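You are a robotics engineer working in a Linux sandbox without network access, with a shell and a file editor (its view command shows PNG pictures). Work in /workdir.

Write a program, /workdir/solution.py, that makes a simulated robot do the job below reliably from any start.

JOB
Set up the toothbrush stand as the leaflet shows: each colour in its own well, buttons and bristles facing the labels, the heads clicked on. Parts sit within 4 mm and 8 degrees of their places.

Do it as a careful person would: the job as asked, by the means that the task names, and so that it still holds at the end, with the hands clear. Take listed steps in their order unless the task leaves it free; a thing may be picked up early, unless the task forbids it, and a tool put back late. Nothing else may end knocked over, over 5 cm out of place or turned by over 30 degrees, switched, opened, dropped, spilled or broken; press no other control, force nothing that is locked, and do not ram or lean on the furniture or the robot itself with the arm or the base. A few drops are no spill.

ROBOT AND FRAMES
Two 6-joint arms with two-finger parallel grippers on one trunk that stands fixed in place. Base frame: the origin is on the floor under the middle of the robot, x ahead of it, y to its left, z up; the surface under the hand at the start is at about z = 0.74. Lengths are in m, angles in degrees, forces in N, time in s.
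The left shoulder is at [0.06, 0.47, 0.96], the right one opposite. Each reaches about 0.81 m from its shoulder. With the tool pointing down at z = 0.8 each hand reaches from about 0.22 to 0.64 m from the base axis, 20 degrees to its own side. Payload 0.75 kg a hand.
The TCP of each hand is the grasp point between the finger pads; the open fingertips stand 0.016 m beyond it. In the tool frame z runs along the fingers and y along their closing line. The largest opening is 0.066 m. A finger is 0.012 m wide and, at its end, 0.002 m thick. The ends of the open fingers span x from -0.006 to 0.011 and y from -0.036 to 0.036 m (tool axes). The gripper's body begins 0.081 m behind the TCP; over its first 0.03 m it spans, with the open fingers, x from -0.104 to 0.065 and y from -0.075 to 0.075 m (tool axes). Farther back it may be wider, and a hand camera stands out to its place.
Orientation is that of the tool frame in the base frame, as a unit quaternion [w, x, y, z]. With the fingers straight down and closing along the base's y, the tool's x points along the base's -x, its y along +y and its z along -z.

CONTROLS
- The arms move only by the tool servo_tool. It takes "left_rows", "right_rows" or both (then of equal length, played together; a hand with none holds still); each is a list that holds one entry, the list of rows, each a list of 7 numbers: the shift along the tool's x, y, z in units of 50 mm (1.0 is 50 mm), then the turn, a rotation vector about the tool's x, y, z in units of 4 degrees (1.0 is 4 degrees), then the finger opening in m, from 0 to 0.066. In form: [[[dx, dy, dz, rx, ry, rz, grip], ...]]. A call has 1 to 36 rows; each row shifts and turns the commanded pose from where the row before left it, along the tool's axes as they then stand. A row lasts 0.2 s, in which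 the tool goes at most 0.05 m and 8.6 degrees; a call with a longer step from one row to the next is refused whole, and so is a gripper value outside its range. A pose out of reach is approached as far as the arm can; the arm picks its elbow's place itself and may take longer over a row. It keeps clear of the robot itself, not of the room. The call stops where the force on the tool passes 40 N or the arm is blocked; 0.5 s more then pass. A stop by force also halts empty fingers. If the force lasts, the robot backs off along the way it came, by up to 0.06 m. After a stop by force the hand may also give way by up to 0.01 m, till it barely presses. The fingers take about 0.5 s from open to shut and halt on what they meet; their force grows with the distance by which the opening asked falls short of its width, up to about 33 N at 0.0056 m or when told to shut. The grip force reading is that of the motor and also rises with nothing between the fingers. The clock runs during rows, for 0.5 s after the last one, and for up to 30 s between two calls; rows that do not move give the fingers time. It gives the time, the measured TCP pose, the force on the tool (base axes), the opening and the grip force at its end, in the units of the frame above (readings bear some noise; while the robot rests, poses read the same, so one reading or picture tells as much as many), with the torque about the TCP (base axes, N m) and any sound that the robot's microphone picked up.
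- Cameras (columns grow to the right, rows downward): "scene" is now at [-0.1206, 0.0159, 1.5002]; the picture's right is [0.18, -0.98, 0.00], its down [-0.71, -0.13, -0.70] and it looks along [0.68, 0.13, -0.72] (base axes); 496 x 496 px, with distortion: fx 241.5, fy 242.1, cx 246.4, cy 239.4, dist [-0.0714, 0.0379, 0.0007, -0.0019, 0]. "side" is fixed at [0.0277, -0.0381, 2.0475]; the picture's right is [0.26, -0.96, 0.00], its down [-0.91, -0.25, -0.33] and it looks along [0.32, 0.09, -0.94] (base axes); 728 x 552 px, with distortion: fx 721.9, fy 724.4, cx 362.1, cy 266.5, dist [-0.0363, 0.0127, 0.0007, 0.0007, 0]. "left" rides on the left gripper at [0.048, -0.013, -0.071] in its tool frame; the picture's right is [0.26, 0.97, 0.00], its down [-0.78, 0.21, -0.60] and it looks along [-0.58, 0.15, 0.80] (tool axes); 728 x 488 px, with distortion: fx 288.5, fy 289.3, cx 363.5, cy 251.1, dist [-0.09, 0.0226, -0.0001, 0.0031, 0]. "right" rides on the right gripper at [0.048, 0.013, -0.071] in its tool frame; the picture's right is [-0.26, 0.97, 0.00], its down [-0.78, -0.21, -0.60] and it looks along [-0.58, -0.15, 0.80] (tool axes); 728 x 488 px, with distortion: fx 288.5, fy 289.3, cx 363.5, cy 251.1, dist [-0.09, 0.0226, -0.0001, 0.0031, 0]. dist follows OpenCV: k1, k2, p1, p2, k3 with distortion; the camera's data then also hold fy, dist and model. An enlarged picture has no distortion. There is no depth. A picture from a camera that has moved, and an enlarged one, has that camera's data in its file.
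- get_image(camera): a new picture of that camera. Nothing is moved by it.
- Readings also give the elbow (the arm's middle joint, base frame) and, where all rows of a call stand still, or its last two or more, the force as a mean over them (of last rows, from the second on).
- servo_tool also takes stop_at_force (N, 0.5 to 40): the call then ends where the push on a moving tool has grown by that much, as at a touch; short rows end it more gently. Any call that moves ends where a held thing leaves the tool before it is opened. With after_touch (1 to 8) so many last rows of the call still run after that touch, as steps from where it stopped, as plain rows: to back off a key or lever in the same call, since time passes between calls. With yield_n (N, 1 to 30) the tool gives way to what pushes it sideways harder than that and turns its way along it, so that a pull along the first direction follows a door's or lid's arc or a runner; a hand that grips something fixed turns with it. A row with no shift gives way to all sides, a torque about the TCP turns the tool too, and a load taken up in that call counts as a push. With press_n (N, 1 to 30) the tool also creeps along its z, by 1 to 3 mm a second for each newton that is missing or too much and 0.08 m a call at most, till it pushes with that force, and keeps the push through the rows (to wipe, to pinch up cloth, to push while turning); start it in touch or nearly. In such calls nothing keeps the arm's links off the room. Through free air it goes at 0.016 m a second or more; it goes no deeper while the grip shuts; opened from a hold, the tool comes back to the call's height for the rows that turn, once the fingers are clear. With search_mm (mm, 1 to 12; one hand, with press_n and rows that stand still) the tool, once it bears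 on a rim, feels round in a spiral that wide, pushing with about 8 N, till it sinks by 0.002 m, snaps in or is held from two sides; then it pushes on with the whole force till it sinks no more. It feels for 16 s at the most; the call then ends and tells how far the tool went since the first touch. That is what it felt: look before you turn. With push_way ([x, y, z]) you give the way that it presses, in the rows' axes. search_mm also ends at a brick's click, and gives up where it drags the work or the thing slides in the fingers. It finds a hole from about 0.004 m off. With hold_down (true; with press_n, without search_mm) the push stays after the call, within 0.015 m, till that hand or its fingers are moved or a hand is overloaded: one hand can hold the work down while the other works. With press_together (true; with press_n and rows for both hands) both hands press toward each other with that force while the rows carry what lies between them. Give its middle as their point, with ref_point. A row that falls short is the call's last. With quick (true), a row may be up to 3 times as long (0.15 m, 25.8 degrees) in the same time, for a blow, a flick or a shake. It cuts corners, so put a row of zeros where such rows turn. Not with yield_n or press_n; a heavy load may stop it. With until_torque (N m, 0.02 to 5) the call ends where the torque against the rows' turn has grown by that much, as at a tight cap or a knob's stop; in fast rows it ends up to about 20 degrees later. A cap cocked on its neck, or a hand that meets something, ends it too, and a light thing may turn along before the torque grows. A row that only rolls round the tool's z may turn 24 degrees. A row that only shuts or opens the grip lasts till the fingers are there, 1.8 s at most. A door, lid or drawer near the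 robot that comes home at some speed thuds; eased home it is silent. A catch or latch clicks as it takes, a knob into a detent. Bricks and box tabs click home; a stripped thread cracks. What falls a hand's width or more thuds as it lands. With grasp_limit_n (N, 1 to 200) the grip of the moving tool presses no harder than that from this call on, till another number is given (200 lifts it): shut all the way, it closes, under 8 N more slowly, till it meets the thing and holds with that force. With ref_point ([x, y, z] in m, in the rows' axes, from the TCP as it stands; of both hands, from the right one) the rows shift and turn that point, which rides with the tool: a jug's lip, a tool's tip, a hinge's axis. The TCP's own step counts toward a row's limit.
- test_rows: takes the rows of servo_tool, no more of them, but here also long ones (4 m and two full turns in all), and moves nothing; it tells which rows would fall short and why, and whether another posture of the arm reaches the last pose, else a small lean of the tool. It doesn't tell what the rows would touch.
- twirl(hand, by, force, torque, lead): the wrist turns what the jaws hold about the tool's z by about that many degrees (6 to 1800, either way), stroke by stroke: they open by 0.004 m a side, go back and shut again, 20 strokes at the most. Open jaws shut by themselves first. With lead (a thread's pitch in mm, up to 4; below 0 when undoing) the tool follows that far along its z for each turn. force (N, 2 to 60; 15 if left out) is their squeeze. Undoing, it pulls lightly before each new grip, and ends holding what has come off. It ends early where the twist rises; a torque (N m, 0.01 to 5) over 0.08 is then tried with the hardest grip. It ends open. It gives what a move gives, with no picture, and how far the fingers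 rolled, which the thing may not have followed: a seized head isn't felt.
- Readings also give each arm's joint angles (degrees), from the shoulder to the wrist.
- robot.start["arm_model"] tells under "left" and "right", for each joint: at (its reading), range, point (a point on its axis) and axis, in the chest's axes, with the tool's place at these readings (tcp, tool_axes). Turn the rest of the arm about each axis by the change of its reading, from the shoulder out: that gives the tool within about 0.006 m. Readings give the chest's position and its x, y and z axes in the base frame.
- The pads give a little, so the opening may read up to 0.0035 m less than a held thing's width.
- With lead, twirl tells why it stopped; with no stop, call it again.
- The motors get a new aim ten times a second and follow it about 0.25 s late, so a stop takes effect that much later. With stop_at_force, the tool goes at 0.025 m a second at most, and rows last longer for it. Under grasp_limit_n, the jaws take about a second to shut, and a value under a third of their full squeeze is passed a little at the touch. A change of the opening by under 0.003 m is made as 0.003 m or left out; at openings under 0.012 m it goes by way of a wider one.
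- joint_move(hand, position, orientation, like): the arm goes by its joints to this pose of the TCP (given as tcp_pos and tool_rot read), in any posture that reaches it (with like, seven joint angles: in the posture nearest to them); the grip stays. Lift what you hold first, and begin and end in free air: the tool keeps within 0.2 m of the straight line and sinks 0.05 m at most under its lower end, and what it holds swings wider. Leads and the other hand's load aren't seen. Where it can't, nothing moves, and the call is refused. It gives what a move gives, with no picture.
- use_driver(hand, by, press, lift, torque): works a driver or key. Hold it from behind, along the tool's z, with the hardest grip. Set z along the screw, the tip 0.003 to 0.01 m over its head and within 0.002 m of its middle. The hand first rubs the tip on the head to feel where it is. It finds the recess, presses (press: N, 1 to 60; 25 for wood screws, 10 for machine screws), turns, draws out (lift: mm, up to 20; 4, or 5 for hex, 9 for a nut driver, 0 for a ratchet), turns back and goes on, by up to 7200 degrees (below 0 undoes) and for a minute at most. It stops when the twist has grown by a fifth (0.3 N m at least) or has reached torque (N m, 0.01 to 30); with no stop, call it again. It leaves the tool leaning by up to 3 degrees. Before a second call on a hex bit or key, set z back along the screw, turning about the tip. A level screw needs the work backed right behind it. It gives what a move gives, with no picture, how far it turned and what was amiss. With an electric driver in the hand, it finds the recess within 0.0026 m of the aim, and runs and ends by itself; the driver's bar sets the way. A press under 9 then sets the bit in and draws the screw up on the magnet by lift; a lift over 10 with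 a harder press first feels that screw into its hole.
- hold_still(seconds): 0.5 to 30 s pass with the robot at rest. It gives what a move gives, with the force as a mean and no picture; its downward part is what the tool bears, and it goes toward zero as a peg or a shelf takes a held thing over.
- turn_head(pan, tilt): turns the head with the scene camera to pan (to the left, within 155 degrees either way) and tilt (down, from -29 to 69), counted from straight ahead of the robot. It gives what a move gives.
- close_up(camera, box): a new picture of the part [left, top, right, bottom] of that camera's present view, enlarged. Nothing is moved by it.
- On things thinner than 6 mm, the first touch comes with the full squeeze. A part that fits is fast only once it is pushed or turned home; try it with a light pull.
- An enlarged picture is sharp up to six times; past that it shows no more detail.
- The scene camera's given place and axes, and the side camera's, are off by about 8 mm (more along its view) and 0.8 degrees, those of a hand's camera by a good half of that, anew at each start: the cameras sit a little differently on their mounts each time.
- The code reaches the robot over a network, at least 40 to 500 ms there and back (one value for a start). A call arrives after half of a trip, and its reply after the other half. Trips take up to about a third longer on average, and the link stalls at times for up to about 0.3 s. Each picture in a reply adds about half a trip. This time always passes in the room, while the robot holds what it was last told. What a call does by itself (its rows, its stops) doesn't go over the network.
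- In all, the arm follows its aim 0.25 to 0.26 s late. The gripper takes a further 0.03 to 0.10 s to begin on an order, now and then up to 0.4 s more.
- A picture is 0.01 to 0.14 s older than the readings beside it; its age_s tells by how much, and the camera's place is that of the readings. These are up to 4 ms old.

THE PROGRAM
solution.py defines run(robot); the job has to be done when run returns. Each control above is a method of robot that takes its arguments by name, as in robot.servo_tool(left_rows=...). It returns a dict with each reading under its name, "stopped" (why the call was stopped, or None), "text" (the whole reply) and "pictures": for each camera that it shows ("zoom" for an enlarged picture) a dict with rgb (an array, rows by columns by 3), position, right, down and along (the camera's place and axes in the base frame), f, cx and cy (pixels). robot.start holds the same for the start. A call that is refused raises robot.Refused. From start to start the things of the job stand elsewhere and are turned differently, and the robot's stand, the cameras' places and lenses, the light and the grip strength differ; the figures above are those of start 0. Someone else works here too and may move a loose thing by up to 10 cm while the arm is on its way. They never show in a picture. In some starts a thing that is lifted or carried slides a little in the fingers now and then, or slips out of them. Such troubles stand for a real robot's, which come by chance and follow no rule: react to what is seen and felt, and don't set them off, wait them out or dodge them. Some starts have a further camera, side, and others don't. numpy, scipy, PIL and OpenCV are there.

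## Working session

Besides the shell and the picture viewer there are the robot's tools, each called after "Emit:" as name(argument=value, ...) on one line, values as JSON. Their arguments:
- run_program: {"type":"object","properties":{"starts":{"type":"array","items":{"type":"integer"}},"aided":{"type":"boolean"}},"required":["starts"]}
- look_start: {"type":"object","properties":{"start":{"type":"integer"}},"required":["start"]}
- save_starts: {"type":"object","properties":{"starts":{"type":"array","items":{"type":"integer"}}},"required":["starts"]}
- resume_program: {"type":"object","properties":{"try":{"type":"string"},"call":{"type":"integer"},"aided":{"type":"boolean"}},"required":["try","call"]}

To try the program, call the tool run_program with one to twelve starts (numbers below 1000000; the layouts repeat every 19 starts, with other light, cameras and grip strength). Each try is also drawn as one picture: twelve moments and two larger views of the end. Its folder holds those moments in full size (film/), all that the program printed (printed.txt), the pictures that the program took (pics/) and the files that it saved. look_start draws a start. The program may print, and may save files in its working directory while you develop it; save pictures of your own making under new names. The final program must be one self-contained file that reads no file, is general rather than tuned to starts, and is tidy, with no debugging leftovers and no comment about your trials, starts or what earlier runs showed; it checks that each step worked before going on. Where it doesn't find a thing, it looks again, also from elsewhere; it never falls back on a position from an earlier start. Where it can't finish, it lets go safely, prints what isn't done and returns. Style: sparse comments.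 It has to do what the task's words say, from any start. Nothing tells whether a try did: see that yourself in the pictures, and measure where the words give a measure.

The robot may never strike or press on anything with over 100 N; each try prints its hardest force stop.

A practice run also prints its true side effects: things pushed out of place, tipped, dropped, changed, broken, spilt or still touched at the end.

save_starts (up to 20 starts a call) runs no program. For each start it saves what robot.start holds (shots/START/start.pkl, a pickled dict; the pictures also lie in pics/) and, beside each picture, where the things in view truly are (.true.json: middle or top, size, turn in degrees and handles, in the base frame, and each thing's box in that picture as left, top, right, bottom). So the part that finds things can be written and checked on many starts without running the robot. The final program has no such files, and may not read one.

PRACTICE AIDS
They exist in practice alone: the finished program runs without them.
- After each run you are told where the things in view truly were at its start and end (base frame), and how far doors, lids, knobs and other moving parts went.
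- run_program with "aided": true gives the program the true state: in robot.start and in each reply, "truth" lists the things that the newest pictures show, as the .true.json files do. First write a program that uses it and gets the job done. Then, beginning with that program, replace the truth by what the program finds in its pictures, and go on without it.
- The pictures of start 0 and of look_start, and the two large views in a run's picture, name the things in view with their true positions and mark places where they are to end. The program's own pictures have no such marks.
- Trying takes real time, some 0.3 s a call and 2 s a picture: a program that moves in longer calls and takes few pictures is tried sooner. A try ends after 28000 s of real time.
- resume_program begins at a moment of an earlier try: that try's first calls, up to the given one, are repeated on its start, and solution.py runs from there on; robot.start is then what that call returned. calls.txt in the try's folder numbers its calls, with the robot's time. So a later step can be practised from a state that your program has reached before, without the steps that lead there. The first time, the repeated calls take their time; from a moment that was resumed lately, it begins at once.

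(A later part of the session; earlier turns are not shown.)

```bash
cd /workdir; cat src/i_hands.py
```

```text
# ---------------------------------------------------------------- taking and putting

class Hands(Search):
    def confirm(self, arm, part, wide):
        """Measures the part, and what stands near it, from the hand that is about to take it."""
        points = around(part.corners(), 0.08, part.height) if wide else part.corners()
        picture = self.photo(arm.camera, points)
        for thing in self.loose_things() * wide:
            if thing is not part and distance(place(part.pose), thing.solids(), 0.2) < 0.12:
                if self.measure(picture, thing) is False:
                    raise Lost(thing)
        seen = self.measure(picture, part)
        if part.kind in FACING and not wide:
            angle, gain, lead = self.front(picture, part)
            if abs(angle) > 15 and min(gain, lead) > 7:
                self.turn_about(part, angle)
                self.measure(picture, part)
                raise Setback(f"the {part.name} faces another way")
        if seen is False or not (seen or wide):
            raise Lost(part)

    def take(self, move):
        arm, part, grips = move.arm, move.part, Grips(move.part)
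        hold, back = grips.poses[move.grip], grips.backs[move.grip]
        arm.opening = grips.width + PLAY
        afar = arm.solve(shift(z=0.03) @ part.pose @ back @ shift(z=-0.06))
        if reachable(afar) and self.room(arm, afar, self.solids()) > 0.015:
            self.travel(arm, afar)
            self.confirm(arm, part, True)
        self.travel(arm, arm.solve(part.pose @ back))
        self.confirm(arm, part, False)
        solids = self.solids(self.stack(part))
        if self.room(arm, arm.solve(part.pose @ hold), solids) < 0:
            raise Setback(f"the {part.name} is too close to something")
        arm.glide(part.pose @ back)
        arm.glide(part.pose @ hold)
        arm.settle(part.pose @ hold, grips.pad, 0.9 * MM, 1.2 * MM)
        arm.grip(0, grasp_limit_n=grips.squeeze)
        arm.hold, arm.retreat = move.grip, inv(hold) @ back
        if abs(arm.width - grips.width + 1.3 * MM) > 2.5 * MM:
            self.let_go(arm, part)
            raise Lost(part)
        T, A, lift = inv(arm.tool.pose) @ part.pose, adjoint(hold @ shift(*grips.pad)), part.lift
        T = shift(y=-apply(T @ hold, grips.pad)[1]) @ T
        if part.parent is not self.table:
            part.parent.loosen(part.parent.slack * 0.05)
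        part.rest(arm.tool, T, A @ spread([1.5, 0.3, 1], [1.5, 2.5, 1.5]) @ A.T,
                  A @ spread([4, 0.3, 4], [3, 10, 3]) @ A.T)
        arm.part, arm.held_width = part, arm.width
        if not move.seat.holds(part):
            arm.line(shift(z=lift) @ arm.tool.pose)

    def let_go(self, arm, part):
        arm.part, arm.claims = None, []
        arm.grip(Grips(part).width + PLAY)
        arm.line(arm.tool.pose @ arm.retreat)

    def beneath(self, seat, part):
        """What shows where the seat is; what lies inside a hood does not show truly."""
        if seat.host not in self.handles:
            return [seat.host] * (seat.host is self.stand)
        rim = part.pose[2, 3] if part.kind == "hood" else np.inf
        return [thing for thing in self.stack(seat.host)
                if thing is seat.host or thing is not part and thing.pose[2, 3] + thing.height < rim]

    def track(self, part, pictures):
        """Notes how far the held part has slid along its length, if these pictures show that it has."""
        start, merits = part.T, {}
        for slide in np.arange(-24, 33, 4) * MM:
            if abs(slide) < part.height / 2:
                part.T = start @ shift(z=-slide)
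                fits = [self.fit(picture, part, 0.03 * part.slack)[0] for picture in pictures]
                merits[slide] = sum(fit.merit() for fit in fits if len(fit.rows) >= 20) + 0.1 * (slide == 0)
        slide = max(merits, key=merits.get)
        part.T = start @ shift(z=-slide)
        part.loosen(0.2 * part.slack * (slide != 0))

    def sight(self, arm, seat, camera):
        """Measures the held part against its seat, from its own hand and from the other, whose camera it gives."""
        part = arm.part
        things = [*self.beneath(seat, part), part]
        box = np.array(list(itertools.product((-0.03, 0.03), (-0.03, 0.03), (-0.025, 0.015))))
        near = np.vstack([place(part.pose) + box, apply(seat.pose, Z * seat.gates[-1]) + box / 2])
        points, own = np.vstack([near, part.corners()]), unit(place(arm.camera.pose - part.pose))
        camera = camera or self.peer([self.other(arm)], near, lambda ways: 3 * (ways @ own) ** 2, but=things)
        pictures = [self.photo(arm.camera, points), self.photo(camera, points)]
        self.track(part, pictures)
        seen = [[self.measure(picture, thing) for thing in things] for picture in pictures]
        hosts = seen[0][:-1] + seen[1][:-1]
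        if seat.host is not self.table and True not in hosts:
            if self.look(camera, [self.stand]) == [False]:
                raise Lost(self.stand)
            if seat.host in self.handles and False in hosts and self.look(camera, [seat.host]) == [False]:
                raise Lost(seat.host)
        if not (self.measure(pictures[0], part) or seen[0][-1] or seen[1][-1] or seat.host is self.table):
            raise Setback(f"the {part.name} is not in the hand as it should be")
        return camera

    def insert(self, arm, seat, bearing):
        """Lowers the held part into its seat, gate by gate, and gives the camera that watches it."""
        part, camera, aside, misses = arm.part, None, np.zeros(2), 0
        end = HEAD_TRAVEL if part.kind == "head" and seat.host is not self.table else -0.5 * MM

        def above(height):
            return shift(*aside, height) @ seat.goal(bearing) @ inv(part.T)

        def offset():
            return place(part.pose - seat.pose)

        def sinks(gate, floor):
            if offset()[2] > gate - 3 * MM and norm(offset()[:2] - aside) > 2 * MM:
                return False
            start = max(offset()[2], floor + MM)
            for height in np.linspace(start, floor, 2 + int((start - floor) / 0.02))[1:]:
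                arm.line(above(height), 0.008)
                if offset()[2] > height + 3 * MM:
                    arm.line(above(height - 4 * MM), 0.008)
                if offset()[2] > max(height + 4 * MM, gate - 4 * MM):
                    return False
            return True

        def seated():
            self.look(arm.camera, [part])
            leeway = (12 if seat.host is self.table else 5.5) * MM
            return norm(offset()[:2]) < leeway and offset()[2] < end + 4 * MM and lean(part.pose) < 5

        if seat.holds(part) and sinks(seat.entry, min(end, offset()[2])) and seated():
            return self.camera
        gates, high = list(seat.gates), arm.solve(above(seat.entry + HOVER + SLIDE))
        if norm(offset()[:2]) > 0.02 and reachable(high) and self.room(arm, high, self.solids([part])) > 5 * MM:
            self.travel(arm, high)
            picture = self.photo(arm.camera, np.vstack([part.corners(), part.corners() - SLIDE * Z]))
            self.track(part, [picture])
            self.measure(picture, part)
        while misses < 5:
            gate = gates[0]
            if offset()[2] < gate + 8 * MM and norm(offset()[:2]) < 0.02:
                arm.line(shift(z=gate + HOVER - offset()[2]) @ arm.tool.pose)
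            if gate == seat.entry:
                self.travel(arm, arm.solve(above(gate + HOVER)))
                arm.claims = arm.solve(np.array([above(0), above(0) @ arm.retreat]))
            part.jostle()
            camera = self.sight(arm, seat, camera)
            arm.glide(above(gate + 10 * MM))
            arm.creep(above(gate + np.linspace(10, 3, 4) * MM), True)
            arm.settle(above(gate + 3 * MM), place(part.T), 0.8 * MM, 2.5 * MM)
            arm.creep(above(np.arange(gate + 3 * MM, max(gate - 6 * MM, end), -2 * MM)), False)
            if len(gates) > 1 and sinks(gate, gates[1] + HOVER):
                gates, aside = gates[1:], np.zeros(2)
            elif len(gates) == 1 and sinks(gate, end) and seated():
                return camera
            else:
                misses += 1
                aside = spokes([2.1 * misses])[0, :2] * MM * (misses > 1)
                seat.jostle()
        raise Setback(f"the {part.name} does not go in")

    def click_on(self, arm, seat, bearing):
        """Presses the held head straight down, harder and harder, till it clicks."""
        part, trim = arm.part, np.zeros(6)

        def level():
            return shift(z=(part.pose - seat.pose)[2, 3]) @ seat.goal(bearing) @ inv(part.T)

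        for force in (*range(3, 28, 3), 28, 30, 32):
            pushed = arm.push(level(), place(part.T), force, trim)
            trim += 0.6 * (arm.solve(level()) - arm.q)
            if self.clicked or not pushed or (part.pose - seat.pose)[2, 3] < -8 * MM:
                break
        arm.push(level(), place(part.T), 0, 0)

    def put(self, move):
        """Puts the held part where the move says, lets go and measures how it sits."""
        arm, part, seat = move.arm, move.part, move.seat
        final, self.clicked = seat.host is not self.table, False
        bearing = yaw(self.stand.pose) if final and part.kind in FACING else move.bearing
        try:
            camera = self.insert(arm, seat, bearing)
        except Setback:
            offset = place(part.pose - seat.pose)
            if arm.part is part and norm(offset[:2]) < 0.02:
                arm.line(arm.drawn_in(shift(z=max(seat.entry + HOVER + SLIDE - offset[2], 0)) @ arm.tool.pose))
            raise
        if final and part.kind == "head":
            self.click_on(arm, seat, bearing)
        held = inv(seat.pose) @ part.pose
        seat.jostle()
        if final:
            part.rest(seat.host, seat.T @ turn(2, yaw(held)), spread([0.4, 0.4, 0.5], [0.5, 0.5, 2]),
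                      IN_SEAT, seat.entry + HOVER)
        else:
            T = seat.T @ shift(*held[:2, 3]) @ turn(2, yaw(held))
            part.rest(self.table, T, on_table(T, 2, 2), on_table(T, 6, 12))
        self.let_go(arm, part)
        things = [*self.beneath(seat, part), part]
        seen = self.look(arm.camera, things)[-1]
        if not ((self.inspect(part) if part.kind == "handle" else self.look(camera, things)[-1]) or seen):
            raise Lost(part)

    def fell_in(self, part, seat):
        """Looks whether a part that was lost over its seat has dropped into it."""
        if seat.host is self.table or norm(place(part.pose - seat.pose)[:2]) > 0.03:
            return False
        T = seat.T @ turn(2, yaw(part.pose) - yaw(seat.pose)) @ shift(z=HEAD_TRAVEL / 2 * (part.kind == "head"))
        part.rest(seat.host, T, IN_SEAT, IN_SEAT, seat.entry + HOVER)
        self.withdraw()
        if part.kind == "handle":
            return self.inspect(part)
        things = [*self.beneath(seat, part), part]
        return self.look(self.peer(self.free_arms(), part.corners(), but=things), things)[-1]
```

```bash
cd /workdir; cat src/f_cell.py src/g_plan.py
```

```text
# ---------------------------------------------------------------- the cell: looking and travelling

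WALL, CEILING, CRUISE = 0.80, 1.45, 0.95
TRUNK = prism(200, 700, 1, 773, 834, shift(x=-19.5))


def reachable(q):
    return ((q > JOINT_LOW) & (q < JOINT_HIGH)).all(-1)


def strain(q):
    """Cost of a posture: a straight elbow or wrist moves less exactly, and a joint near its end has no play."""
    _, _, elbow, roll, wrist, twist = np.moveaxis(q, -1, 0)
    excess = [(50 - elbow) / 8, (26 - wrist) / 9, (wrist - 105) / 12, (abs(twist) - 150) / 15, abs(roll) / 90]
    return (np.maximum(excess, 0) ** 2).sum(0)


def headroom(balls):
    x, _, z, radius = np.moveaxis(balls, -1, 0)
    return (np.minimum(np.minimum(z - TABLE, CEILING - z), WALL - x) - radius).min(-1)


class Cell:
    def __init__(self, robot):
        self.robot, self.belief = robot, Belief()
        self.clicked = False
        self.arms = [Arm(self, "left"), Arm(self, "right")]
        data = robot.start["pictures"]["scene"]
        self.camera = Camera(self.belief, "scene", data, None, told_pose(data), spread([7, 7, 12], 0.7))
        self.table = Node(self.belief)
        self.stand, self.leaflet, self.block, self.timer = (Thing(self.table, kind)
                                                            for kind in ("stand", "leaflet", "block", "timer"))
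        self.handles, self.rings = ([Thing(self.table, kind, c) for c in COLOURS] for kind in ("handle", "ring"))
        self.heads, self.hoods = ([Thing(self.table, kind) for _ in COLOURS] for kind in ("head", "hood"))
        self.parts = [*self.handles, self.timer, *self.heads, *self.rings, *self.hoods]
        self.things = [self.leaflet, self.stand, self.block, *self.parts]
        self.shunned = []

    def call(self, control, **arguments):
        reply = getattr(self.robot, control)(**arguments)
        for arm in self.arms:
            arm.read(reply)
        self.clicked |= "snap" in reply["text"] or "click" in reply["text"]
        return reply

    def other(self, arm):
        return self.arms[arm is self.arms[0]]

    def stack(self, thing):
        """The thing with what it stands in, or with the handle that it is on and all on that."""
        if thing in self.handles:
            return [other for other in self.things if thing in (other, other.parent)]
        return self.stack(thing.parent) if thing.parent in self.handles else [thing, thing.parent]

    def solids(self, but=()):
        return [TRUNK] + [s for thing in self.things if thing.known and thing not in but for s in thing.solids()]

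    def photo(self, camera, points):
        if camera is not self.camera:
            self.call("hold_still", seconds=0.5)
        return Picture(camera, self.robot.close_up(camera=camera.name, box=camera.box(points))["pictures"]["zoom"])

    def screens(self, camera, but=()):
        """The solids and balls that can hide something from this camera."""
        balls = np.vstack([arm.balls(lens=camera is not arm.camera) for arm in self.arms])
        return self.solids([*self.hoods, self.leaflet, *but]), balls

    def viewer(self, picture, thing):
        """Gives, for a pose of the thing before the camera, the part of its outline that can be seen."""
        pose, screens = thing.pose, self.screens(picture.camera, [thing] * (thing.kind == "ring"))

        def outline(T):
            eye = inv(T)[:3, 3]
            rows = thing.outline(eye)
            points = apply(T, rows[:, :3])
            rows = rows[(points[:, 2] > 0.03) & picture.holds(picture.pixels(points))]
            return rows[in_sight(apply(pose, eye), apply(pose, rows[:, :3]), *screens)]

        return outline

    def fit(self, picture, thing, slack=0):
        T, H = self.belief.relate(picture.camera, thing)
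        return Fit(picture, self.viewer(picture, thing), T, H @ self.belief.P @ H.T + slack), H

    def measure(self, picture, thing):
        """True where the picture shows the thing (which is then noted), False where not, None where it cannot."""
        fit, H = self.fit(picture, thing)
        if len(fit.rows) < 14:
            return None
        if fit.merit() < 0.9:
            fit = max(fit, self.fit(picture, thing)[0], key=Fit.merit)
        if fit.merit() < 0.83:
            loose = max((self.fit(picture, thing, thing.slack * share)[0] for share in (0.1, 1)), key=Fit.merit)
            if loose.merit() > max(fit.merit() + 0.15, 0.7) and loose.count > 20:
                thing.loosen(loose.cov - fit.cov)
                fit = loose
        if fit.quality < 0.6 or fit.surprise > 40:
            return None if fit.quality > 0.45 or len(fit.rows) < 25 else False
        fit.tell(self.belief, H)
        return True

    def look(self, camera, things, points=None):
        """Measures the things in a new picture, and tells how it went for each."""
        picture = self.photo(camera, things[-1].corners() if points is None else points)
        return [self.measure(picture, thing) for thing in things]

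    def calibrate_fingers(self, arm):
        rows = finger_outline(arm.width / MM)
        rows[:, :3] *= MM
        picture = self.photo(arm.camera, apply(arm.tool.pose, rows[:, :3]))
        T, H = self.belief.relate(arm.camera, arm.tool)
        fit = max((Fit(picture, lambda _: rows, T, H @ self.belief.P @ H.T) for _ in range(6)), key=Fit.merit)
        if fit.quality > 0.9:
            fit.tell(self.belief, H)
        return fit.quality > 0.9

    def room(self, arm, q, solids, opening=None):
        """The gap round the arm and its load at joints q."""
        balls = arm.balls(q, opening, arm.part)
        centres, radii = balls[..., :3], balls[..., 3]
        other = self.other(arm)
        other = other.balls(np.array([other.q, *other.claims]), part=other.part).reshape(-1, 4)
        other, some = other[other[:, 3] > 6 * MM][::2], np.s_[..., ::3, None]
        apart = norm(centres[..., ::3, None, :] - other[:, :3]) - radii[some] - other[:, 3] - 0.035
        return np.minimum(np.minimum(clearance(balls, solids), apart.min((-1, -2))), headroom(balls))

    def route(self, arm, goal):
        """Joint waypoints to the goal that keep clear of everything and keep the load upright."""
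        solids, ends = self.solids(self.stack(arm.part) if arm.part else ()), np.array([arm.q, goal])
        tools = arm.tool_at(ends)
        gaps = np.maximum(self.room(arm, ends, solids), -4 * MM) - 1.5 * MM
        tipping = 180 if arm.part is None else (25 if arm.part in self.handles else 45) + lean(tools @ arm.part.T).max()

        def free(q):
            tool = arm.tool_at(q)
            needed = (gaps + 0.2 * norm(tool[:, None, :3, 3] - tools[:, :3, 3])).min(1)
            upright = arm.part is None or lean(tool @ arm.part.T) < tipping
            return (self.room(arm, q, solids) > np.minimum(needed, 0.02)) & upright

        def passable(a, b):
            between = np.linspace(a, b, int(abs(b - a) @ [1.4, 1.4, 1, 0.3, 0.5, 0.3] / 1.2) + 2)
            return free(between[len(between) // 7::4]).all() and free(between).all()

        lows = arm.balls(ends, part=arm.part)
        rise = np.clip(CRUISE - (lows[..., 2] - lows[..., 3]).min(1), 0, None)
        arch = arm.solve(arm.drawn_in(shift(z=rise) @ tools))
        ways = [[goal]]
        if norm(tools[0, :2, 3] - tools[1, :2, 3]) > 0.06 or abs(goal - arm.q).max() > 40:
            swung = blend(*arch, np.linspace(0, 1, 2 + int(abs(arch[1] - arch[0]).max() / 20)))
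            ways = [[*way, goal] for way in (swung, arch) if reachable(way).all()] + ways
        for way in ways:
            if all(passable(a, b) for a, b in zip([arm.q, *way], way)):
                return way
        for count in (120, 300, 300):
            size = RANDOM.uniform(0.1, 1, (count, 1)) * count / 120
            vias = arm.tool_at(blend(*ends, np.clip(RANDOM.uniform(-0.3, 1.3, count), 0, 1)))
            vias[:, :3, 3] += size * RANDOM.normal([0, 0, 0.1], 0.05, (count, 3)) - vias[:, :3, 2] * size * 0.05
            vias = arm.solve(arm.drawn_in(vias)) + size * RANDOM.normal(0, 4, (count, 6))
            vias[:, 2] = np.maximum(vias[:, 2], 42)
            vias = vias[reachable(vias)]
            nodes = np.vstack([ends, vias[free(vias)]])
            cost = norm((nodes[:, None] - nodes) * [1, 1, 1, 0.4, 0.5, 0.3]) + 3
            passed = set()
            for _ in range(3 * count):
                before = dijkstra(cost, indices=1, return_predecessors=True)[1]
                chain = [0]
                while before[chain[-1]] >= 0:
                    chain.append(before[chain[-1]])
                if chain[-1] != 1:
                    break
                for a, b in zip(chain, chain[1:]):
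                    if (a, b) not in passed and not passable(nodes[a], nodes[b]):
                        cost[a, b] = cost[b, a] = np.inf
                        break
                    passed.add((a, b))
                else:
                    return nodes[chain[1:]]
        raise Setback(f"no way for the {arm.side} arm")

    def travel(self, arm, q):
        if abs(q - arm.q).max() > 1.5:
            if not any(arm.follow(self.route(arm, q), 0.03 if arm.part else 0.042) for _ in range(2)):
                raise Setback(f"the {arm.side} arm was stopped on its way")
            arm.arrive(q)

    def free_arms(self):
        return [arm for arm in self.arms if arm.part is None]

    def withdraw(self):
        """Takes the empty hands home."""
        arms = sorted(self.free_arms(), key=lambda arm: -arm.pose[2, 3])
        for arm in arms * 2:
            try:
                self.travel(arm, arm.home)
            except Setback:
                arm.line(shift(z=0.03) @ arm.tool.pose @ shift(z=-0.01))
        for arm in arms:
            self.travel(arm, arm.home)

    def vantages(self, arm, points, dislike=None, but=(), near=0.2, floor=TABLE):
        """Postures from which the arm's camera sees these points, as (cost, joints), the best first."""
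        middle = (points.min(0) + points.max(0)) / 2
        nearest = max(near, 2.4 * norm(points - middle).max())
        swing, tilt, away = (v.ravel() for v in np.meshgrid(np.arange(-165, 166, 15), np.arange(0, 61, 12),
                                                            nearest + np.array([0, 0.05, 0.11, 0.2, 0.3])))
        tools = slant(heading(middle - arm.mount[:3, 3]) + swing, tilt)
        aside = np.radians(22)
        tools[:, :3, 3] = middle - apply(tools @ arm.camera.T, np.array([0, -np.sin(aside), np.cos(aside)])
                                         * away[:, None, None])[:, 0]
        q = arm.solve(tools)
        eyes = (tools @ arm.camera.T)[:, :3, 3]
        cost = away / 0.12 + 0.3 * strain(q) + abs(q - arm.q).max(1) / 150 + (swing / 110) ** 4
        if dislike is not None:
            cost += dislike(unit(eyes - middle))
        good = np.flatnonzero(reachable(q))
        good = good[(self.room(arm, q[good], self.solids([arm.part])) > 0.025) & (tools[good, 2, 3] > floor + 0.04)]
        good = good[np.argsort(cost[good])][:80]
        solids, balls = self.solids([self.leaflet, *but]), self.other(arm).balls()
        for i in good:
            cost[i] += 8 * (1 - in_sight(eyes[i], points, solids, balls).mean())
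        return [(cost[i], q[i]) for i in good[np.argsort(cost[good])]]

    def peer(self, arms, points, dislike=None, **options):
        """Takes one of these arms to where its camera sees the points, and gives that camera."""
        choice = [(cost, arm, q) for arm in arms for cost, q in self.vantages(arm, points, dislike, **options)[:3]]
        for _, arm, q in sorted(choice, key=lambda option: option[0]):
            try:
                self.travel(arm, q)
                return arm.camera
            except Setback:
                continue
        return self.camera


# ---------------------------------------------------------------- planning grips

TILTS, AZIMUTHS = np.arange(0, 76, 5), np.arange(0, 360, 5)
# For each kind: height of the grip (mm), reach of the fingertips past the axis (mm), squeeze (N), best tilt.
GRIPS = {"timer": (56, 8, 14, 25), "handle": (130, 9, 200, 20), "ring": (0, 4.3, 12, 15),
         "head": (14, 7, 200, 45), "hood": (61, 8, 10, 35)}
FACING = ("handle", "head")
HOVER, SLIDE, RELAY_COST = 15 * MM, 22 * MM, 5.0

Move = namedtuple("Move", "cost part arm grip seat bearing")


class Grips:
    """All the ways to hold a part, by tilt and azimuth: the tool's pose in the part's frame."""

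    def __init__(self, part):
        height, reach, self.squeeze, best = GRIPS[part.kind]
        tilt, radius = TILTS[:, None] + 0.0 * AZIMUTHS, RADIUS[part.kind]
        if part.parent.parent is None and lean(part.pose) > 45:
            reach = min(reach, radius - 4.5)
        sin, cos = np.sin(np.radians(tilt)), np.maximum(np.cos(np.radians(tilt)), 0.01)
        height = np.maximum(height, 2 + 4.6 * sin + reach * cos)
        self.pad = np.array([3.5, 0, 15.35 - reach]) * MM
        self.poses = shift(z=height * MM) @ slant(AZIMUTHS, tilt) @ shift(*-self.pad)
        clear = np.minimum((radius + 12) / np.maximum(sin, 0.01), (HEIGHT[part.kind] - height + 12) / cos)
        self.backs = self.poses @ shift(z=-(clear + reach) * MM)
        self.width = 2 * radius * MM
        self.cost = ((tilt - best) / 32) ** 2
        if part.kind == "head":  # its stem has eight flats, and rolls if it is held by a corner
            self.cost[:, AZIMUTHS % 45 > 0] = np.inf


class Station:
    """A place where a part is taken up or put down, and what each grip costs there."""

    def __init__(self, cell, part, pose, lift, solids):
        self.cell, self.part, self.solids = cell, part, solids
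        self.grips, self.joints, self.costs = Grips(part), {}, {}
        tools = pose @ self.grips.poses
        for arm in cell.arms:
            q = arm.solve(np.array([tools, pose @ self.grips.backs, shift(z=lift) @ tools]))
            cost = strain(q[0]) + 0.5 * strain(q[1:]).max(0)
            for failed in (tool for user, tool in cell.shunned if user is arm):
                cost += 7 * np.exp(-(((tools - failed) / [0.5, 0.5, 0.5, 0.03]) ** 2).sum((-1, -2)))
            smooth = (abs(q - q[0]) < 50).all((0, -1)) & (abs(tools[..., 2, 1]) < 0.1)
            self.joints[arm], self.costs[arm] = q, np.where(reachable(q).all(0) & smooth, cost, np.inf)

    def check_room(self, margin=3 * MM):
        for arm, cost in self.costs.items():
            good = np.isfinite(cost)
            if good.any():
                at, back, up = self.joints[arm][:, good]
                balls = arm.balls(np.array([at, (at + back) / 2, back, (at + up) / 2, up]), self.grips.width + PLAY)
                body = balls[..., 2 * len(FINGER):, :]
                gap = np.minimum(clearance(balls, self.solids), headroom(body)).min(0)
                cost[good] += np.where(gap > margin, (np.maximum(16 * MM - gap, 0) / (6 * MM)) ** 2, np.inf)
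        return self

    def cheapest(self):
        return min((cost + self.grips.cost).min(initial=99) for cost in self.costs.values())


def source_of(cell, part, solids=None):
    """The station where a part is now; in a hand, it has just the one grip."""
    solids = cell.solids(cell.stack(part)) if solids is None else solids
    station = Station(cell, part, part.pose, part.lift, solids)
    for arm in cell.arms:
        if arm.part is part:
            for cost in station.costs.values():
                cost[:] = np.inf
            station.costs[arm][arm.hold] = 0
            return station
    return station.check_room()


class Seat:
    """Where one of these parts goes on its host, and the heights above that at which it has to find its way in."""

    def __init__(self, parts, host, position, *gates):
        self.parts, self.host, self.T = parts, host, shift(*np.array(position) * MM)
        self.gates, self.entry = [gate * MM for gate in gates], gates[0] * MM
        self.part, self.good = None, False

    @property
    def pose(self):
        return self.host.pose @ self.T

    def goal(self, bearing):
        return self.pose @ turn(2, bearing - yaw(self.pose))

    def solids(self):
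        return self.parts[0].solids(self.pose)

    def jostle(self):
        if isinstance(self.host, Thing):
            self.host.jostle()

    def holds(self, part):
        offset = place(inv(self.pose) @ part.pose)
        return norm(offset[:2]) < 3 * MM and offset[2] < self.entry - 5 * MM

    def station(self, cell, part, more=()):
        beneath = cell.stack(self.host) if self.host in cell.handles else []
        return Station(cell, part, self.pose, self.entry + HOVER, cell.solids([part, *beneath]) + list(more))


def turns(fixed, free, arm):
    """For each yaw of the free station, the cost of the best grip that serves both, with that grip's index."""
    steps = np.arange(len(AZIMUTHS))
    turned = np.moveaxis(free.costs[arm][:, (steps[:, None] + steps) % len(steps)], 1, 0)
    total = (fixed.grips.cost + fixed.costs[arm] + turned).reshape(len(steps), -1)
    return total.min(1), total.argmin(1)


def spots(cell, part, more):
    """Free places on the table to put a part down on, with a cost for being near other things."""
    points = np.array([(x, y, TABLE) for x in np.arange(0.285, 0.6, 0.04) for y in np.arange(-0.3, 0.5, 0.04)])
    gaps = distance(points + 5 * MM * Z, cell.solids([part]) + list(more), 0.09)
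    return [(Seat([part], cell.table, point / MM, 0), ((0.09 - gap) / 0.04) ** 2)
            for point, gap in zip(points, gaps) if gap > 0.035]


def plan_move(cell, part, seat, aside=False, more=()):
    """The next move of a part: into its seat, or to a spot on the table from which it gets there better."""
    source, target = source_of(cell, part), seat.station(cell, part).check_room()
    facing = part.kind in FACING

    def best(goal, station, extra):
        moves = []
        for arm in cell.arms:
            cost, grip = turns(source, station, arm)
            k = (cost + extra).argmin()
            moves.append(Move((cost + extra)[k], part, arm, divmod(grip[k], len(AZIMUTHS)), goal,
                              yaw(goal.pose) + AZIMUTHS[k]))
        return min(moves, key=lambda move: move.cost)

    def relay(spot, extra, station):
        onward = np.min([turns(target, station, arm)[0] for arm in cell.arms], 0).clip(max=60)
        return best(spot, station, (onward if facing else onward.min()) + extra + RELAY_COST)

    move = best(seat, target, np.where(aside | (facing & (AZIMUTHS > 0)), np.inf, 0))
    if move.cost > source.cheapest() + target.cheapest() + RELAY_COST:
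        places = [(spot, extra, spot.station(cell, part, more)) for spot, extra in spots(cell, part, more)]
        hopes = np.array([relay(*option).cost for option in places])
        for i in np.argsort(hopes)[:40]:
            if hopes[i] < move.cost:
                places[i][2].check_room()
                move = min(move, relay(*places[i]), key=lambda option: option.cost)
    return move


def next_seat(cell, seats):
    """The seat to fill first, so that it does not bar the way to the others."""
    costs = {}

    def cost(seat, filled):
        if (seat, filled) not in costs:
            more = [solid for other in filled for solid in other.solids()]
            costs[seat, filled] = seat.station(cell, seat.parts[0], more).check_room().cheapest()
        return costs[seat, filled]

    return min(itertools.permutations(seats),
               key=lambda order: sum(cost(seat, frozenset(order[:i])) for i, seat in enumerate(order)))[0]
```

```bash
cd /workdir; cat src/h_search.py
```

```text
# ---------------------------------------------------------------- finding things

WORKTOP = (0.15, 0.85), (-0.5, 0.76)
STRIPS = (-0.5, -0.06), (-0.06, 0.34), (0.34, 0.76)
IN_SEAT = spread([1.5, 1.5, 7], [2, 2, 10])
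SEATED = spread([0.9, 0.9, 0.4], [0.6, 0.6, 6])
PEG_LIFT = 25 * MM
# For each kind: the step of the search (mm), the yaws to try, its paint, and points (mm) that show that paint.
SEARCH = {
    "leaflet": (12, range(-125, -54, 4), "light", [(x, -96 + 0.53 * z, z) for x in (-200, 200) for z in (9, 130, 250)]),
    "stand": (5, range(0, 360, 6), "light", [(x, y, 26) for x in (-104, -52, 0, 52, 104) for y in (-8, 28)]),
    "block": (4, range(0, 180, 6), "wood", [(x, y, 10) for x in (-62, -22, 22, 62) for y in (-14, 14)]),
    "handle": (2.5, [0], None, [(0, 0, z) for z in (45, 55, 65, 75, 85)]),
    "timer": (2.5, [0], "orange", [(0, 0, z) for z in (6, 12, 76, 82)]),
    "ring": (2, [0], None, [(x, y, 8) for x in (-6.5, 6.5) for y in (-6.5, 6.5)]),
    "head": (2, range(0, 360, 45), "light", [(0, 0, z) for z in (6, 14, 22, 30)]),
    "hood": (2.5, [0], "clear", [(0, 0, z) for z in (15, 30, 45, 60, 75)]),
}


def table_grid(step):
    x, y = np.meshgrid(*(np.arange(*span, step) for span in WORKTOP))
    return np.c_[x.ravel(), y.ravel(), np.full(x.size, TABLE)]


GRID = table_grid(0.02)


def around(points, pad, height):
    """Corners of the space over the table round these points."""
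    low, high = np.min(points, 0)[:2] - pad, np.max(points, 0)[:2] + pad
    return np.array(list(itertools.product(*zip(low, high), (TABLE, TABLE + height))))


def on_table(pose, mm, degrees):
    """Covariance of a thing that can slide, turn and roll on the table."""
    up = np.outer(pose[2, :3], pose[2, :3])
    cov = spread(0.1, 0.05) if pose[2, 2] > 0.9 else spread(0.5, 1)
    cov[:3, :3] += (mm * MM) ** 2 * (np.eye(3) - up)
    cov[3:, 3:] += np.radians(degrees) ** 2 * (up + np.outer(Z, Z)) / 2
    return cov


def bearings(thing):
    """The ways a thing may stand on the table, and those it may lie in if it has fallen."""
    ways = list(turn(2, np.array(SEARCH[thing.kind][1], float)))
    if thing.fallen and thing.kind in RADIUS:
        for roll in (0, 90, 180, 270) if thing.kind == "head" else (0,):
            lying = shift(z=RADIUS[thing.kind] * MM) @ turn(1, 90) @ turn(2, roll) @ shift(z=-thing.height / 2)
            ways += list(turn(2, np.arange(0, 360, min(0.8 / thing.height, 20))) @ lying)
    return ways


def unlike(directions):
    """Dislike of views from these directions."""
    return lambda ways: 4 * np.max([np.zeros(len(ways)), *(ways @ way for way in directions)], 0) ** 6


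def way_to(camera, thing):
    return unit(place(camera.pose) - apply(thing.pose, Z * thing.height / 2))


class Search(Cell):
    def __init__(self, robot):
        super().__init__(robot)
        self.doubt, self.refuted, self.labels = {}, [], np.zeros((3, 3))
        for thing in self.things:
            self.wonder(thing)

    def wonder(self, thing):
        """Starts a search: for each place on the table, how likely the thing is there."""
        reach = np.min([norm((GRID - place(arm.mount))[:, :2]) for arm in self.arms], 0)
        self.doubt[thing] = np.where((reach < 0.75) & (GRID[:, 0] < 0.72), 0.1, 0.02)
        if thing.strayed:
            self.doubt[thing] += 3 * np.exp(-(norm((GRID - place(thing.pose))[:, :2]) / 0.13) ** 2)

    def lose(self, thing):
        self.refuted.append((thing.kind, place(thing.pose)))
        thing.fallen |= thing.parent not in (self.table, self.block)
        thing.put(self.table, thing.pose, 0)
        thing.found, thing.faced, thing.strayed = False, thing.kind != "handle", True
        self.wonder(thing)
        for head in self.heads:
            if thing is self.block and head.parent is thing:
                self.lose(head)

    def unexplained(self, picture, but=()):
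        """The pixels that show neither an arm nor a known thing."""
        mask, view = np.zeros(picture.size[::-1], np.uint8), inv(picture.camera.pose)
        mask[3:-3, 3:-3] = 1
        out = spokes(np.radians(np.arange(15, 360, 30)))
        for T, size in self.solids(but)[1:]:
            section = np.sign(out) * size[:3] + out * (size[3] + 2 * MM)
            points = apply(view @ T, np.vstack([section + way * Z * (size[2] + 2 * MM) for way in (-1, 1)]))
            if points[:, 2].min() > 0.02:
                cv2.fillConvexPoly(mask, cv2.convexHull(picture.pixels(points).astype(np.int32)), 0)
        balls = self.screens(picture.camera)[1]
        for centre, radius in zip(apply(view, balls[:, :3]), balls[:, 3]):
            if centre[2] > max(0.3 * norm(centre), radius):
                size = int(picture.f * radius / centre[2]) + 4
                cv2.circle(mask, picture.pixels(centre).astype(int).tolist(), size, 0, -1)
        return mask > 0

    def vacant(self, grid):
        """Which places on the table are neither taken nor behind the leaflet."""
        x, y, _ = apply(inv(self.leaflet.pose), grid).T
        behind = self.leaflet.known & (abs(x) < 0.21) & (y > -0.1)
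        return ~behind & (distance(grid + 4 * MM * Z, self.solids(), 0.02) > 4 * MM)

    def scan(self, picture, thing):
        """Poses on the table at which the picture looks like the thing, as (score, pose)."""
        step, _, paint, marks = SEARCH[thing.kind]
        view, grid = inv(picture.camera.pose), table_grid(step * MM)
        grid = grid[picture.holds(picture.pixels(apply(view, grid)))]
        grid = grid[self.vacant(grid)]
        for kind, position in self.refuted:
            if kind == thing.kind and picture.camera is self.camera:
                grid = grid[norm(grid - position) > 15 * MM]
        if not len(grid):
            return []
        free = self.unexplained(picture, [self.leaflet] * (thing.kind in ("handle", "timer")))
        table = np.median(picture.at(picture.image, apply(view, grid[::7])), 0)
        painted = (picture.image - table) @ PAINT[paint or thing.colour] / table.mean()
        painted = free & (painted > (0.028 if paint == "clear" else 0.15))
        found, seen = [], apply(view, grid)
        for bearing in bearings(thing):
            offsets = apply(bearing, np.array(marks) * MM) @ view[:3, :3].T
            likely = grid[picture.at(painted, seen[:, None] + offsets).mean(1) > 0.45]
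            patches = np.round(likely[:, :2] / 0.07) @ [1, 100]
            for patch in np.unique(patches):
                places = likely[patches == patch]
                centre = places.mean(0)
                T = view @ shift(*centre) @ bearing
                rows = thing.outline(place(inv(T)))
                rows = rows[RANDOM.permutation(len(rows))[:70]]
                points = apply(T, rows[:, :3]) + ((places - centre) @ view[:3, :3].T)[:, None]
                blur = 0.6 * step * MM * picture.f / norm(place(T))
                shown = picture.evidence(picture.pixels(points), picture.normals(T, rows)[1], rows, blur)
                counted = picture.at(free, points)
                scores = (shown * counted).sum(1) / np.maximum(counted.sum(1), 0.65 * len(rows))
                found.append((scores.max(), shift(*places[scores.argmax()]) @ bearing))
        return found

    def find(self, thing, pictures):
        """Notes the thing where one of these pictures shows it on the table."""
        guesses = [(score, pose, picture) for picture in pictures
                   for score, pose in self.scan(picture, thing) if score > 0.42]
        before, best, step = thing.pose, (0, None, None), SEARCH[thing.kind][0]
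        for score, pose, picture in sorted(guesses, key=lambda guess: -guess[0])[:6]:
            thing.put(self.table, pose, 0)
            cov = on_table(pose, 0.7 * step, 5) + spread(0.5, 0.7)
            ray = unit(apply(inv(pose), place(picture.camera.pose)))
            cov[:3, :3] += np.outer(ray, ray) * (12 * MM) ** 2
            thing.found = True
            fit = Fit(picture, self.viewer(picture, thing), inv(picture.camera.pose) @ pose, cov)
            thing.found = False
            if fit.quality > 0.65 and fit.count > 16:
                best = max(best, (fit.quality + 0.5 * score, pose, fit), key=lambda option: option[0])
        _, pose, fit = best
        if fit is None:
            thing.put(self.table, before, 0)
        else:
            thing.rest(self.table, pose, on_table(pose, 40, 15), on_table(pose, 6, 12))
            fit.tell(self.belief, self.belief.relate(fit.picture.camera, thing)[1])

    def find_heads(self, camera):
        """Notes the heads that stand on the block's pegs."""
        picture = self.photo(camera, around(self.block.corners(), 0.01, 0.085))
        for peg in shift(np.array(PEGS) * MM, 0, BLOCK_TOP * MM):
            missing = [head for head in self.heads if not head.found]
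            if not missing or any(head.parent is self.block and norm(place(head.T - peg)) < 0.02 for head in self.heads):
                continue
            head, before = missing[0], missing[0].pose
            head.rest(self.block, peg, 0, IN_SEAT, PEG_LIFT)
            angle = self.front(picture, head)[0]
            square = abs(wrap(2 * angle)) < 40
            angle = 180 * round(angle / 180) if square else angle
            head.put(self.block, peg @ turn(2, angle), spread([0.5, 0.5, 0.2], [0.3, 0.3, 1 if square else 6]))
            if not self.measure(picture, head):
                head.put(self.table, before, 0)
                head.found = False

    def front(self, picture, part):
        """The turn that brings a handle's button or a head's bristles to where the picture shows them,
        by how much that beats the other turns, and by how much it beats none."""
        start, faced, scores, angles = part.T, part.faced, [], np.arange(0, 360, 6)
        part.faced = True
        for angle in angles:
            part.T = start @ turn(2, angle)
            T = inv(picture.camera.pose) @ part.pose
            rows = self.viewer(picture, part)(T)
            uv, normal, _ = picture.normals(T, rows)
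            scores.append((picture.evidence(uv, normal, rows, 0.8 * MM * picture.f / norm(place(T))) - 0.3).sum())
        part.T, part.faced = start, faced
        return wrap(angles[np.argmax(scores)]), max(scores) - np.median(scores), max(scores) - scores[0]

    def turn_about(self, part, angle):
        A, slot, P = adjoint(turn(2, -angle)), part.slot, self.belief.P
        part.T = part.T @ turn(2, angle)
        P[slot] = A @ P[slot]
        P[:, slot] = P[:, slot] @ A.T
        part.slack = A @ part.slack @ A.T
        part.loosen(spread(0, 5 * Z))

    def view_button(self, handle, side, tried=()):
        """Brings a hand's camera before this side of a handle."""
        points = apply(handle.pose, np.array([(x, 0, z) for x in (-10, 10) for z in (85, 110, 140)]) * MM)
        return self.peer(self.free_arms(), points, lambda ways: unlike(tried)(ways) + 7 * (1 - ways @ side), but=[handle])

    def inspect(self, handle):
        """Measures a handle in its well from the side of its button."""
        self.withdraw()
        picture = self.photo(self.view_button(handle, -handle.pose[:3, 1]), handle.corners())
        seen = self.measure(picture, handle)
        angle, gain, lead = self.front(picture, handle)
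        if seen and gain > 6 and lead > (2.5 if abs(angle) < 20 else 7):
            self.turn_about(handle, angle)
            self.measure(picture, handle)
        return seen

    def face(self, handle):
        """Finds a handle's button, looking from one side after the other."""
        side, tried = -X if lean(handle.pose) < 45 else Z, []
        for attempt in range(6):
            camera = self.view_button(handle, side, tried)
            picture = self.photo(camera, handle.corners())
            if not self.measure(picture, handle):
                raise Lost(handle)
            angle, gain, _ = self.front(picture, handle)
            if gain > 6:
                self.turn_about(handle, angle)
                handle.faced = bool(gain > 10 or attempt > 0)
                if handle.faced and self.measure(picture, handle):
                    return
                handle.faced, side = False, -handle.pose[:3, 1]
            else:
                tried.append(way_to(camera, handle))
                side = -0.3 * np.mean(tried, 0) * [1, 1, 0]
        raise Setback(f"the {handle.name} does not show its button")

    def comb(self, pictures):
        """Searches these pictures for whatever is missing."""
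        for thing in self.things:
            if thing is self.heads[0] and self.block.found and not all(head.found for head in self.heads):
                self.find_heads(pictures[0].camera)
            if not thing.found and (thing.kind != "head" or thing.strayed or thing.fallen):
                self.find(thing, pictures)
        for picture in pictures:
            points = apply(inv(picture.camera.pose), GRID + 5 * MM * Z)
            seen = picture.holds(picture.pixels(points)) & picture.at(self.unexplained(picture), points)
            seen &= in_sight(place(picture.camera.pose), GRID + 5 * MM * Z, [TRUNK], np.empty((0, 4)))
            for doubt in self.doubt.values():
                doubt[seen] *= 0.3 if picture.camera is self.camera else 0.1

    def seek(self, things, looks=8):
        """Looks for the missing ones of these things: from the head, then with the hands where they may be hidden."""
        if all(thing.found for thing in things):
            return
        self.comb([self.photo(self.camera, around([(0.19, y0), (0.76, y1)], 0, 0.19)) for y0, y1 in STRIPS])
        near, tried = norm(GRID[:, None, :2] - GRID[:, :2]) < 0.09, []
        for _ in range(looks):
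            missing = [thing for thing in things if not thing.found]
            if not missing:
                break
            doubt = self.doubt[missing[0]] * self.vacant(GRID)
            patch = near[(near @ doubt ** 2).argmax()]
            places = GRID[patch & (doubt >= 0.5 * doubt[patch].max())] + 5 * MM * Z
            camera = self.peer(self.free_arms(), places, unlike(tried[-1:]), near=0.28, floor=CRUISE)
            tried.append(unit(place(camera.pose) - places.mean(0)))
            self.comb([self.photo(camera, around(places, 0.05, missing[0].height))])
            self.doubt[missing[0]][patch] *= 0.5
        self.withdraw()

    def absent(self, picture, thing):
        fits = (self.fit(picture, thing, thing.slack * share)[0] for share in (0.03, 0.3))
        return all(len(fit.rows) >= 20 and fit.quality < 0.5 for fit in fits)

    def loose_things(self):
        return [thing for thing in self.things[1:] if thing.found and thing.parent is self.table]

    def patrol(self):
        """Checks from the head that what stands on the table is still there."""
        things = self.loose_things()
        picture = self.photo(self.camera, np.vstack([thing.corners() for thing in things]))
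        for thing in things:
            if self.absent(picture, thing) and self.absent(self.photo(self.camera, thing.corners()), thing):
                self.lose(thing)

    def verify(self, part):
        """Makes sure from close above that a part is where it is thought to be."""
        camera = self.peer(self.free_arms(), part.corners(), lambda ways: 4 * (1 - ways[:, 2]), but=[part], floor=CRUISE)
        if self.look(camera, [part]) != [True]:
            raise Lost(part)
        self.withdraw()

    def read_labels(self, picture):
        marks = [[(x + dx, y, LABEL_Z) for dx in range(-18, 19, 3) for y in (-32, -27, -22)] for x in WELLS[:3]]
        points = apply(inv(picture.camera.pose) @ self.stand.pose, np.array(marks) * MM)
        self.labels += picture.at(picture.image, points).mean(1) @ np.array([PAINT[c] for c in COLOURS]).T

    def calibrate(self, arm):
        """Learns how an arm and its camera truly stand, from its fingers and from views of the stand."""
        tried, good, fingers = [], 0, 0
        while (good < 3 or not fingers) and len(tried) < 7:
            arm.opening = 0.04 + 0.012 * (len(tried) % 2)
            camera = self.peer([arm], self.stand.corners(), unlike(tried), near=0.42 - 0.05 * good,
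                               floor=CRUISE + (0.02 if good else 0.05))
            tried.append(way_to(camera, self.stand))
            fingers += fingers < 2 and self.calibrate_fingers(arm)
            picture = self.photo(camera, around(self.stand.corners(), 0.005 if good else 0.04, 0.03))
            if self.measure(picture, self.stand):
                good += 1
                self.read_labels(picture)
                picture = self.photo(camera, around(self.stand.corners(), 0.2, 0.1))
                for thing in self.loose_things()[1:]:
                    if self.measure(picture, thing) is False:
                        self.lose(thing)
                self.comb([picture])
        self.withdraw()
        if not good:
            raise Lost(self.stand)
        arm.calibrated = True
```

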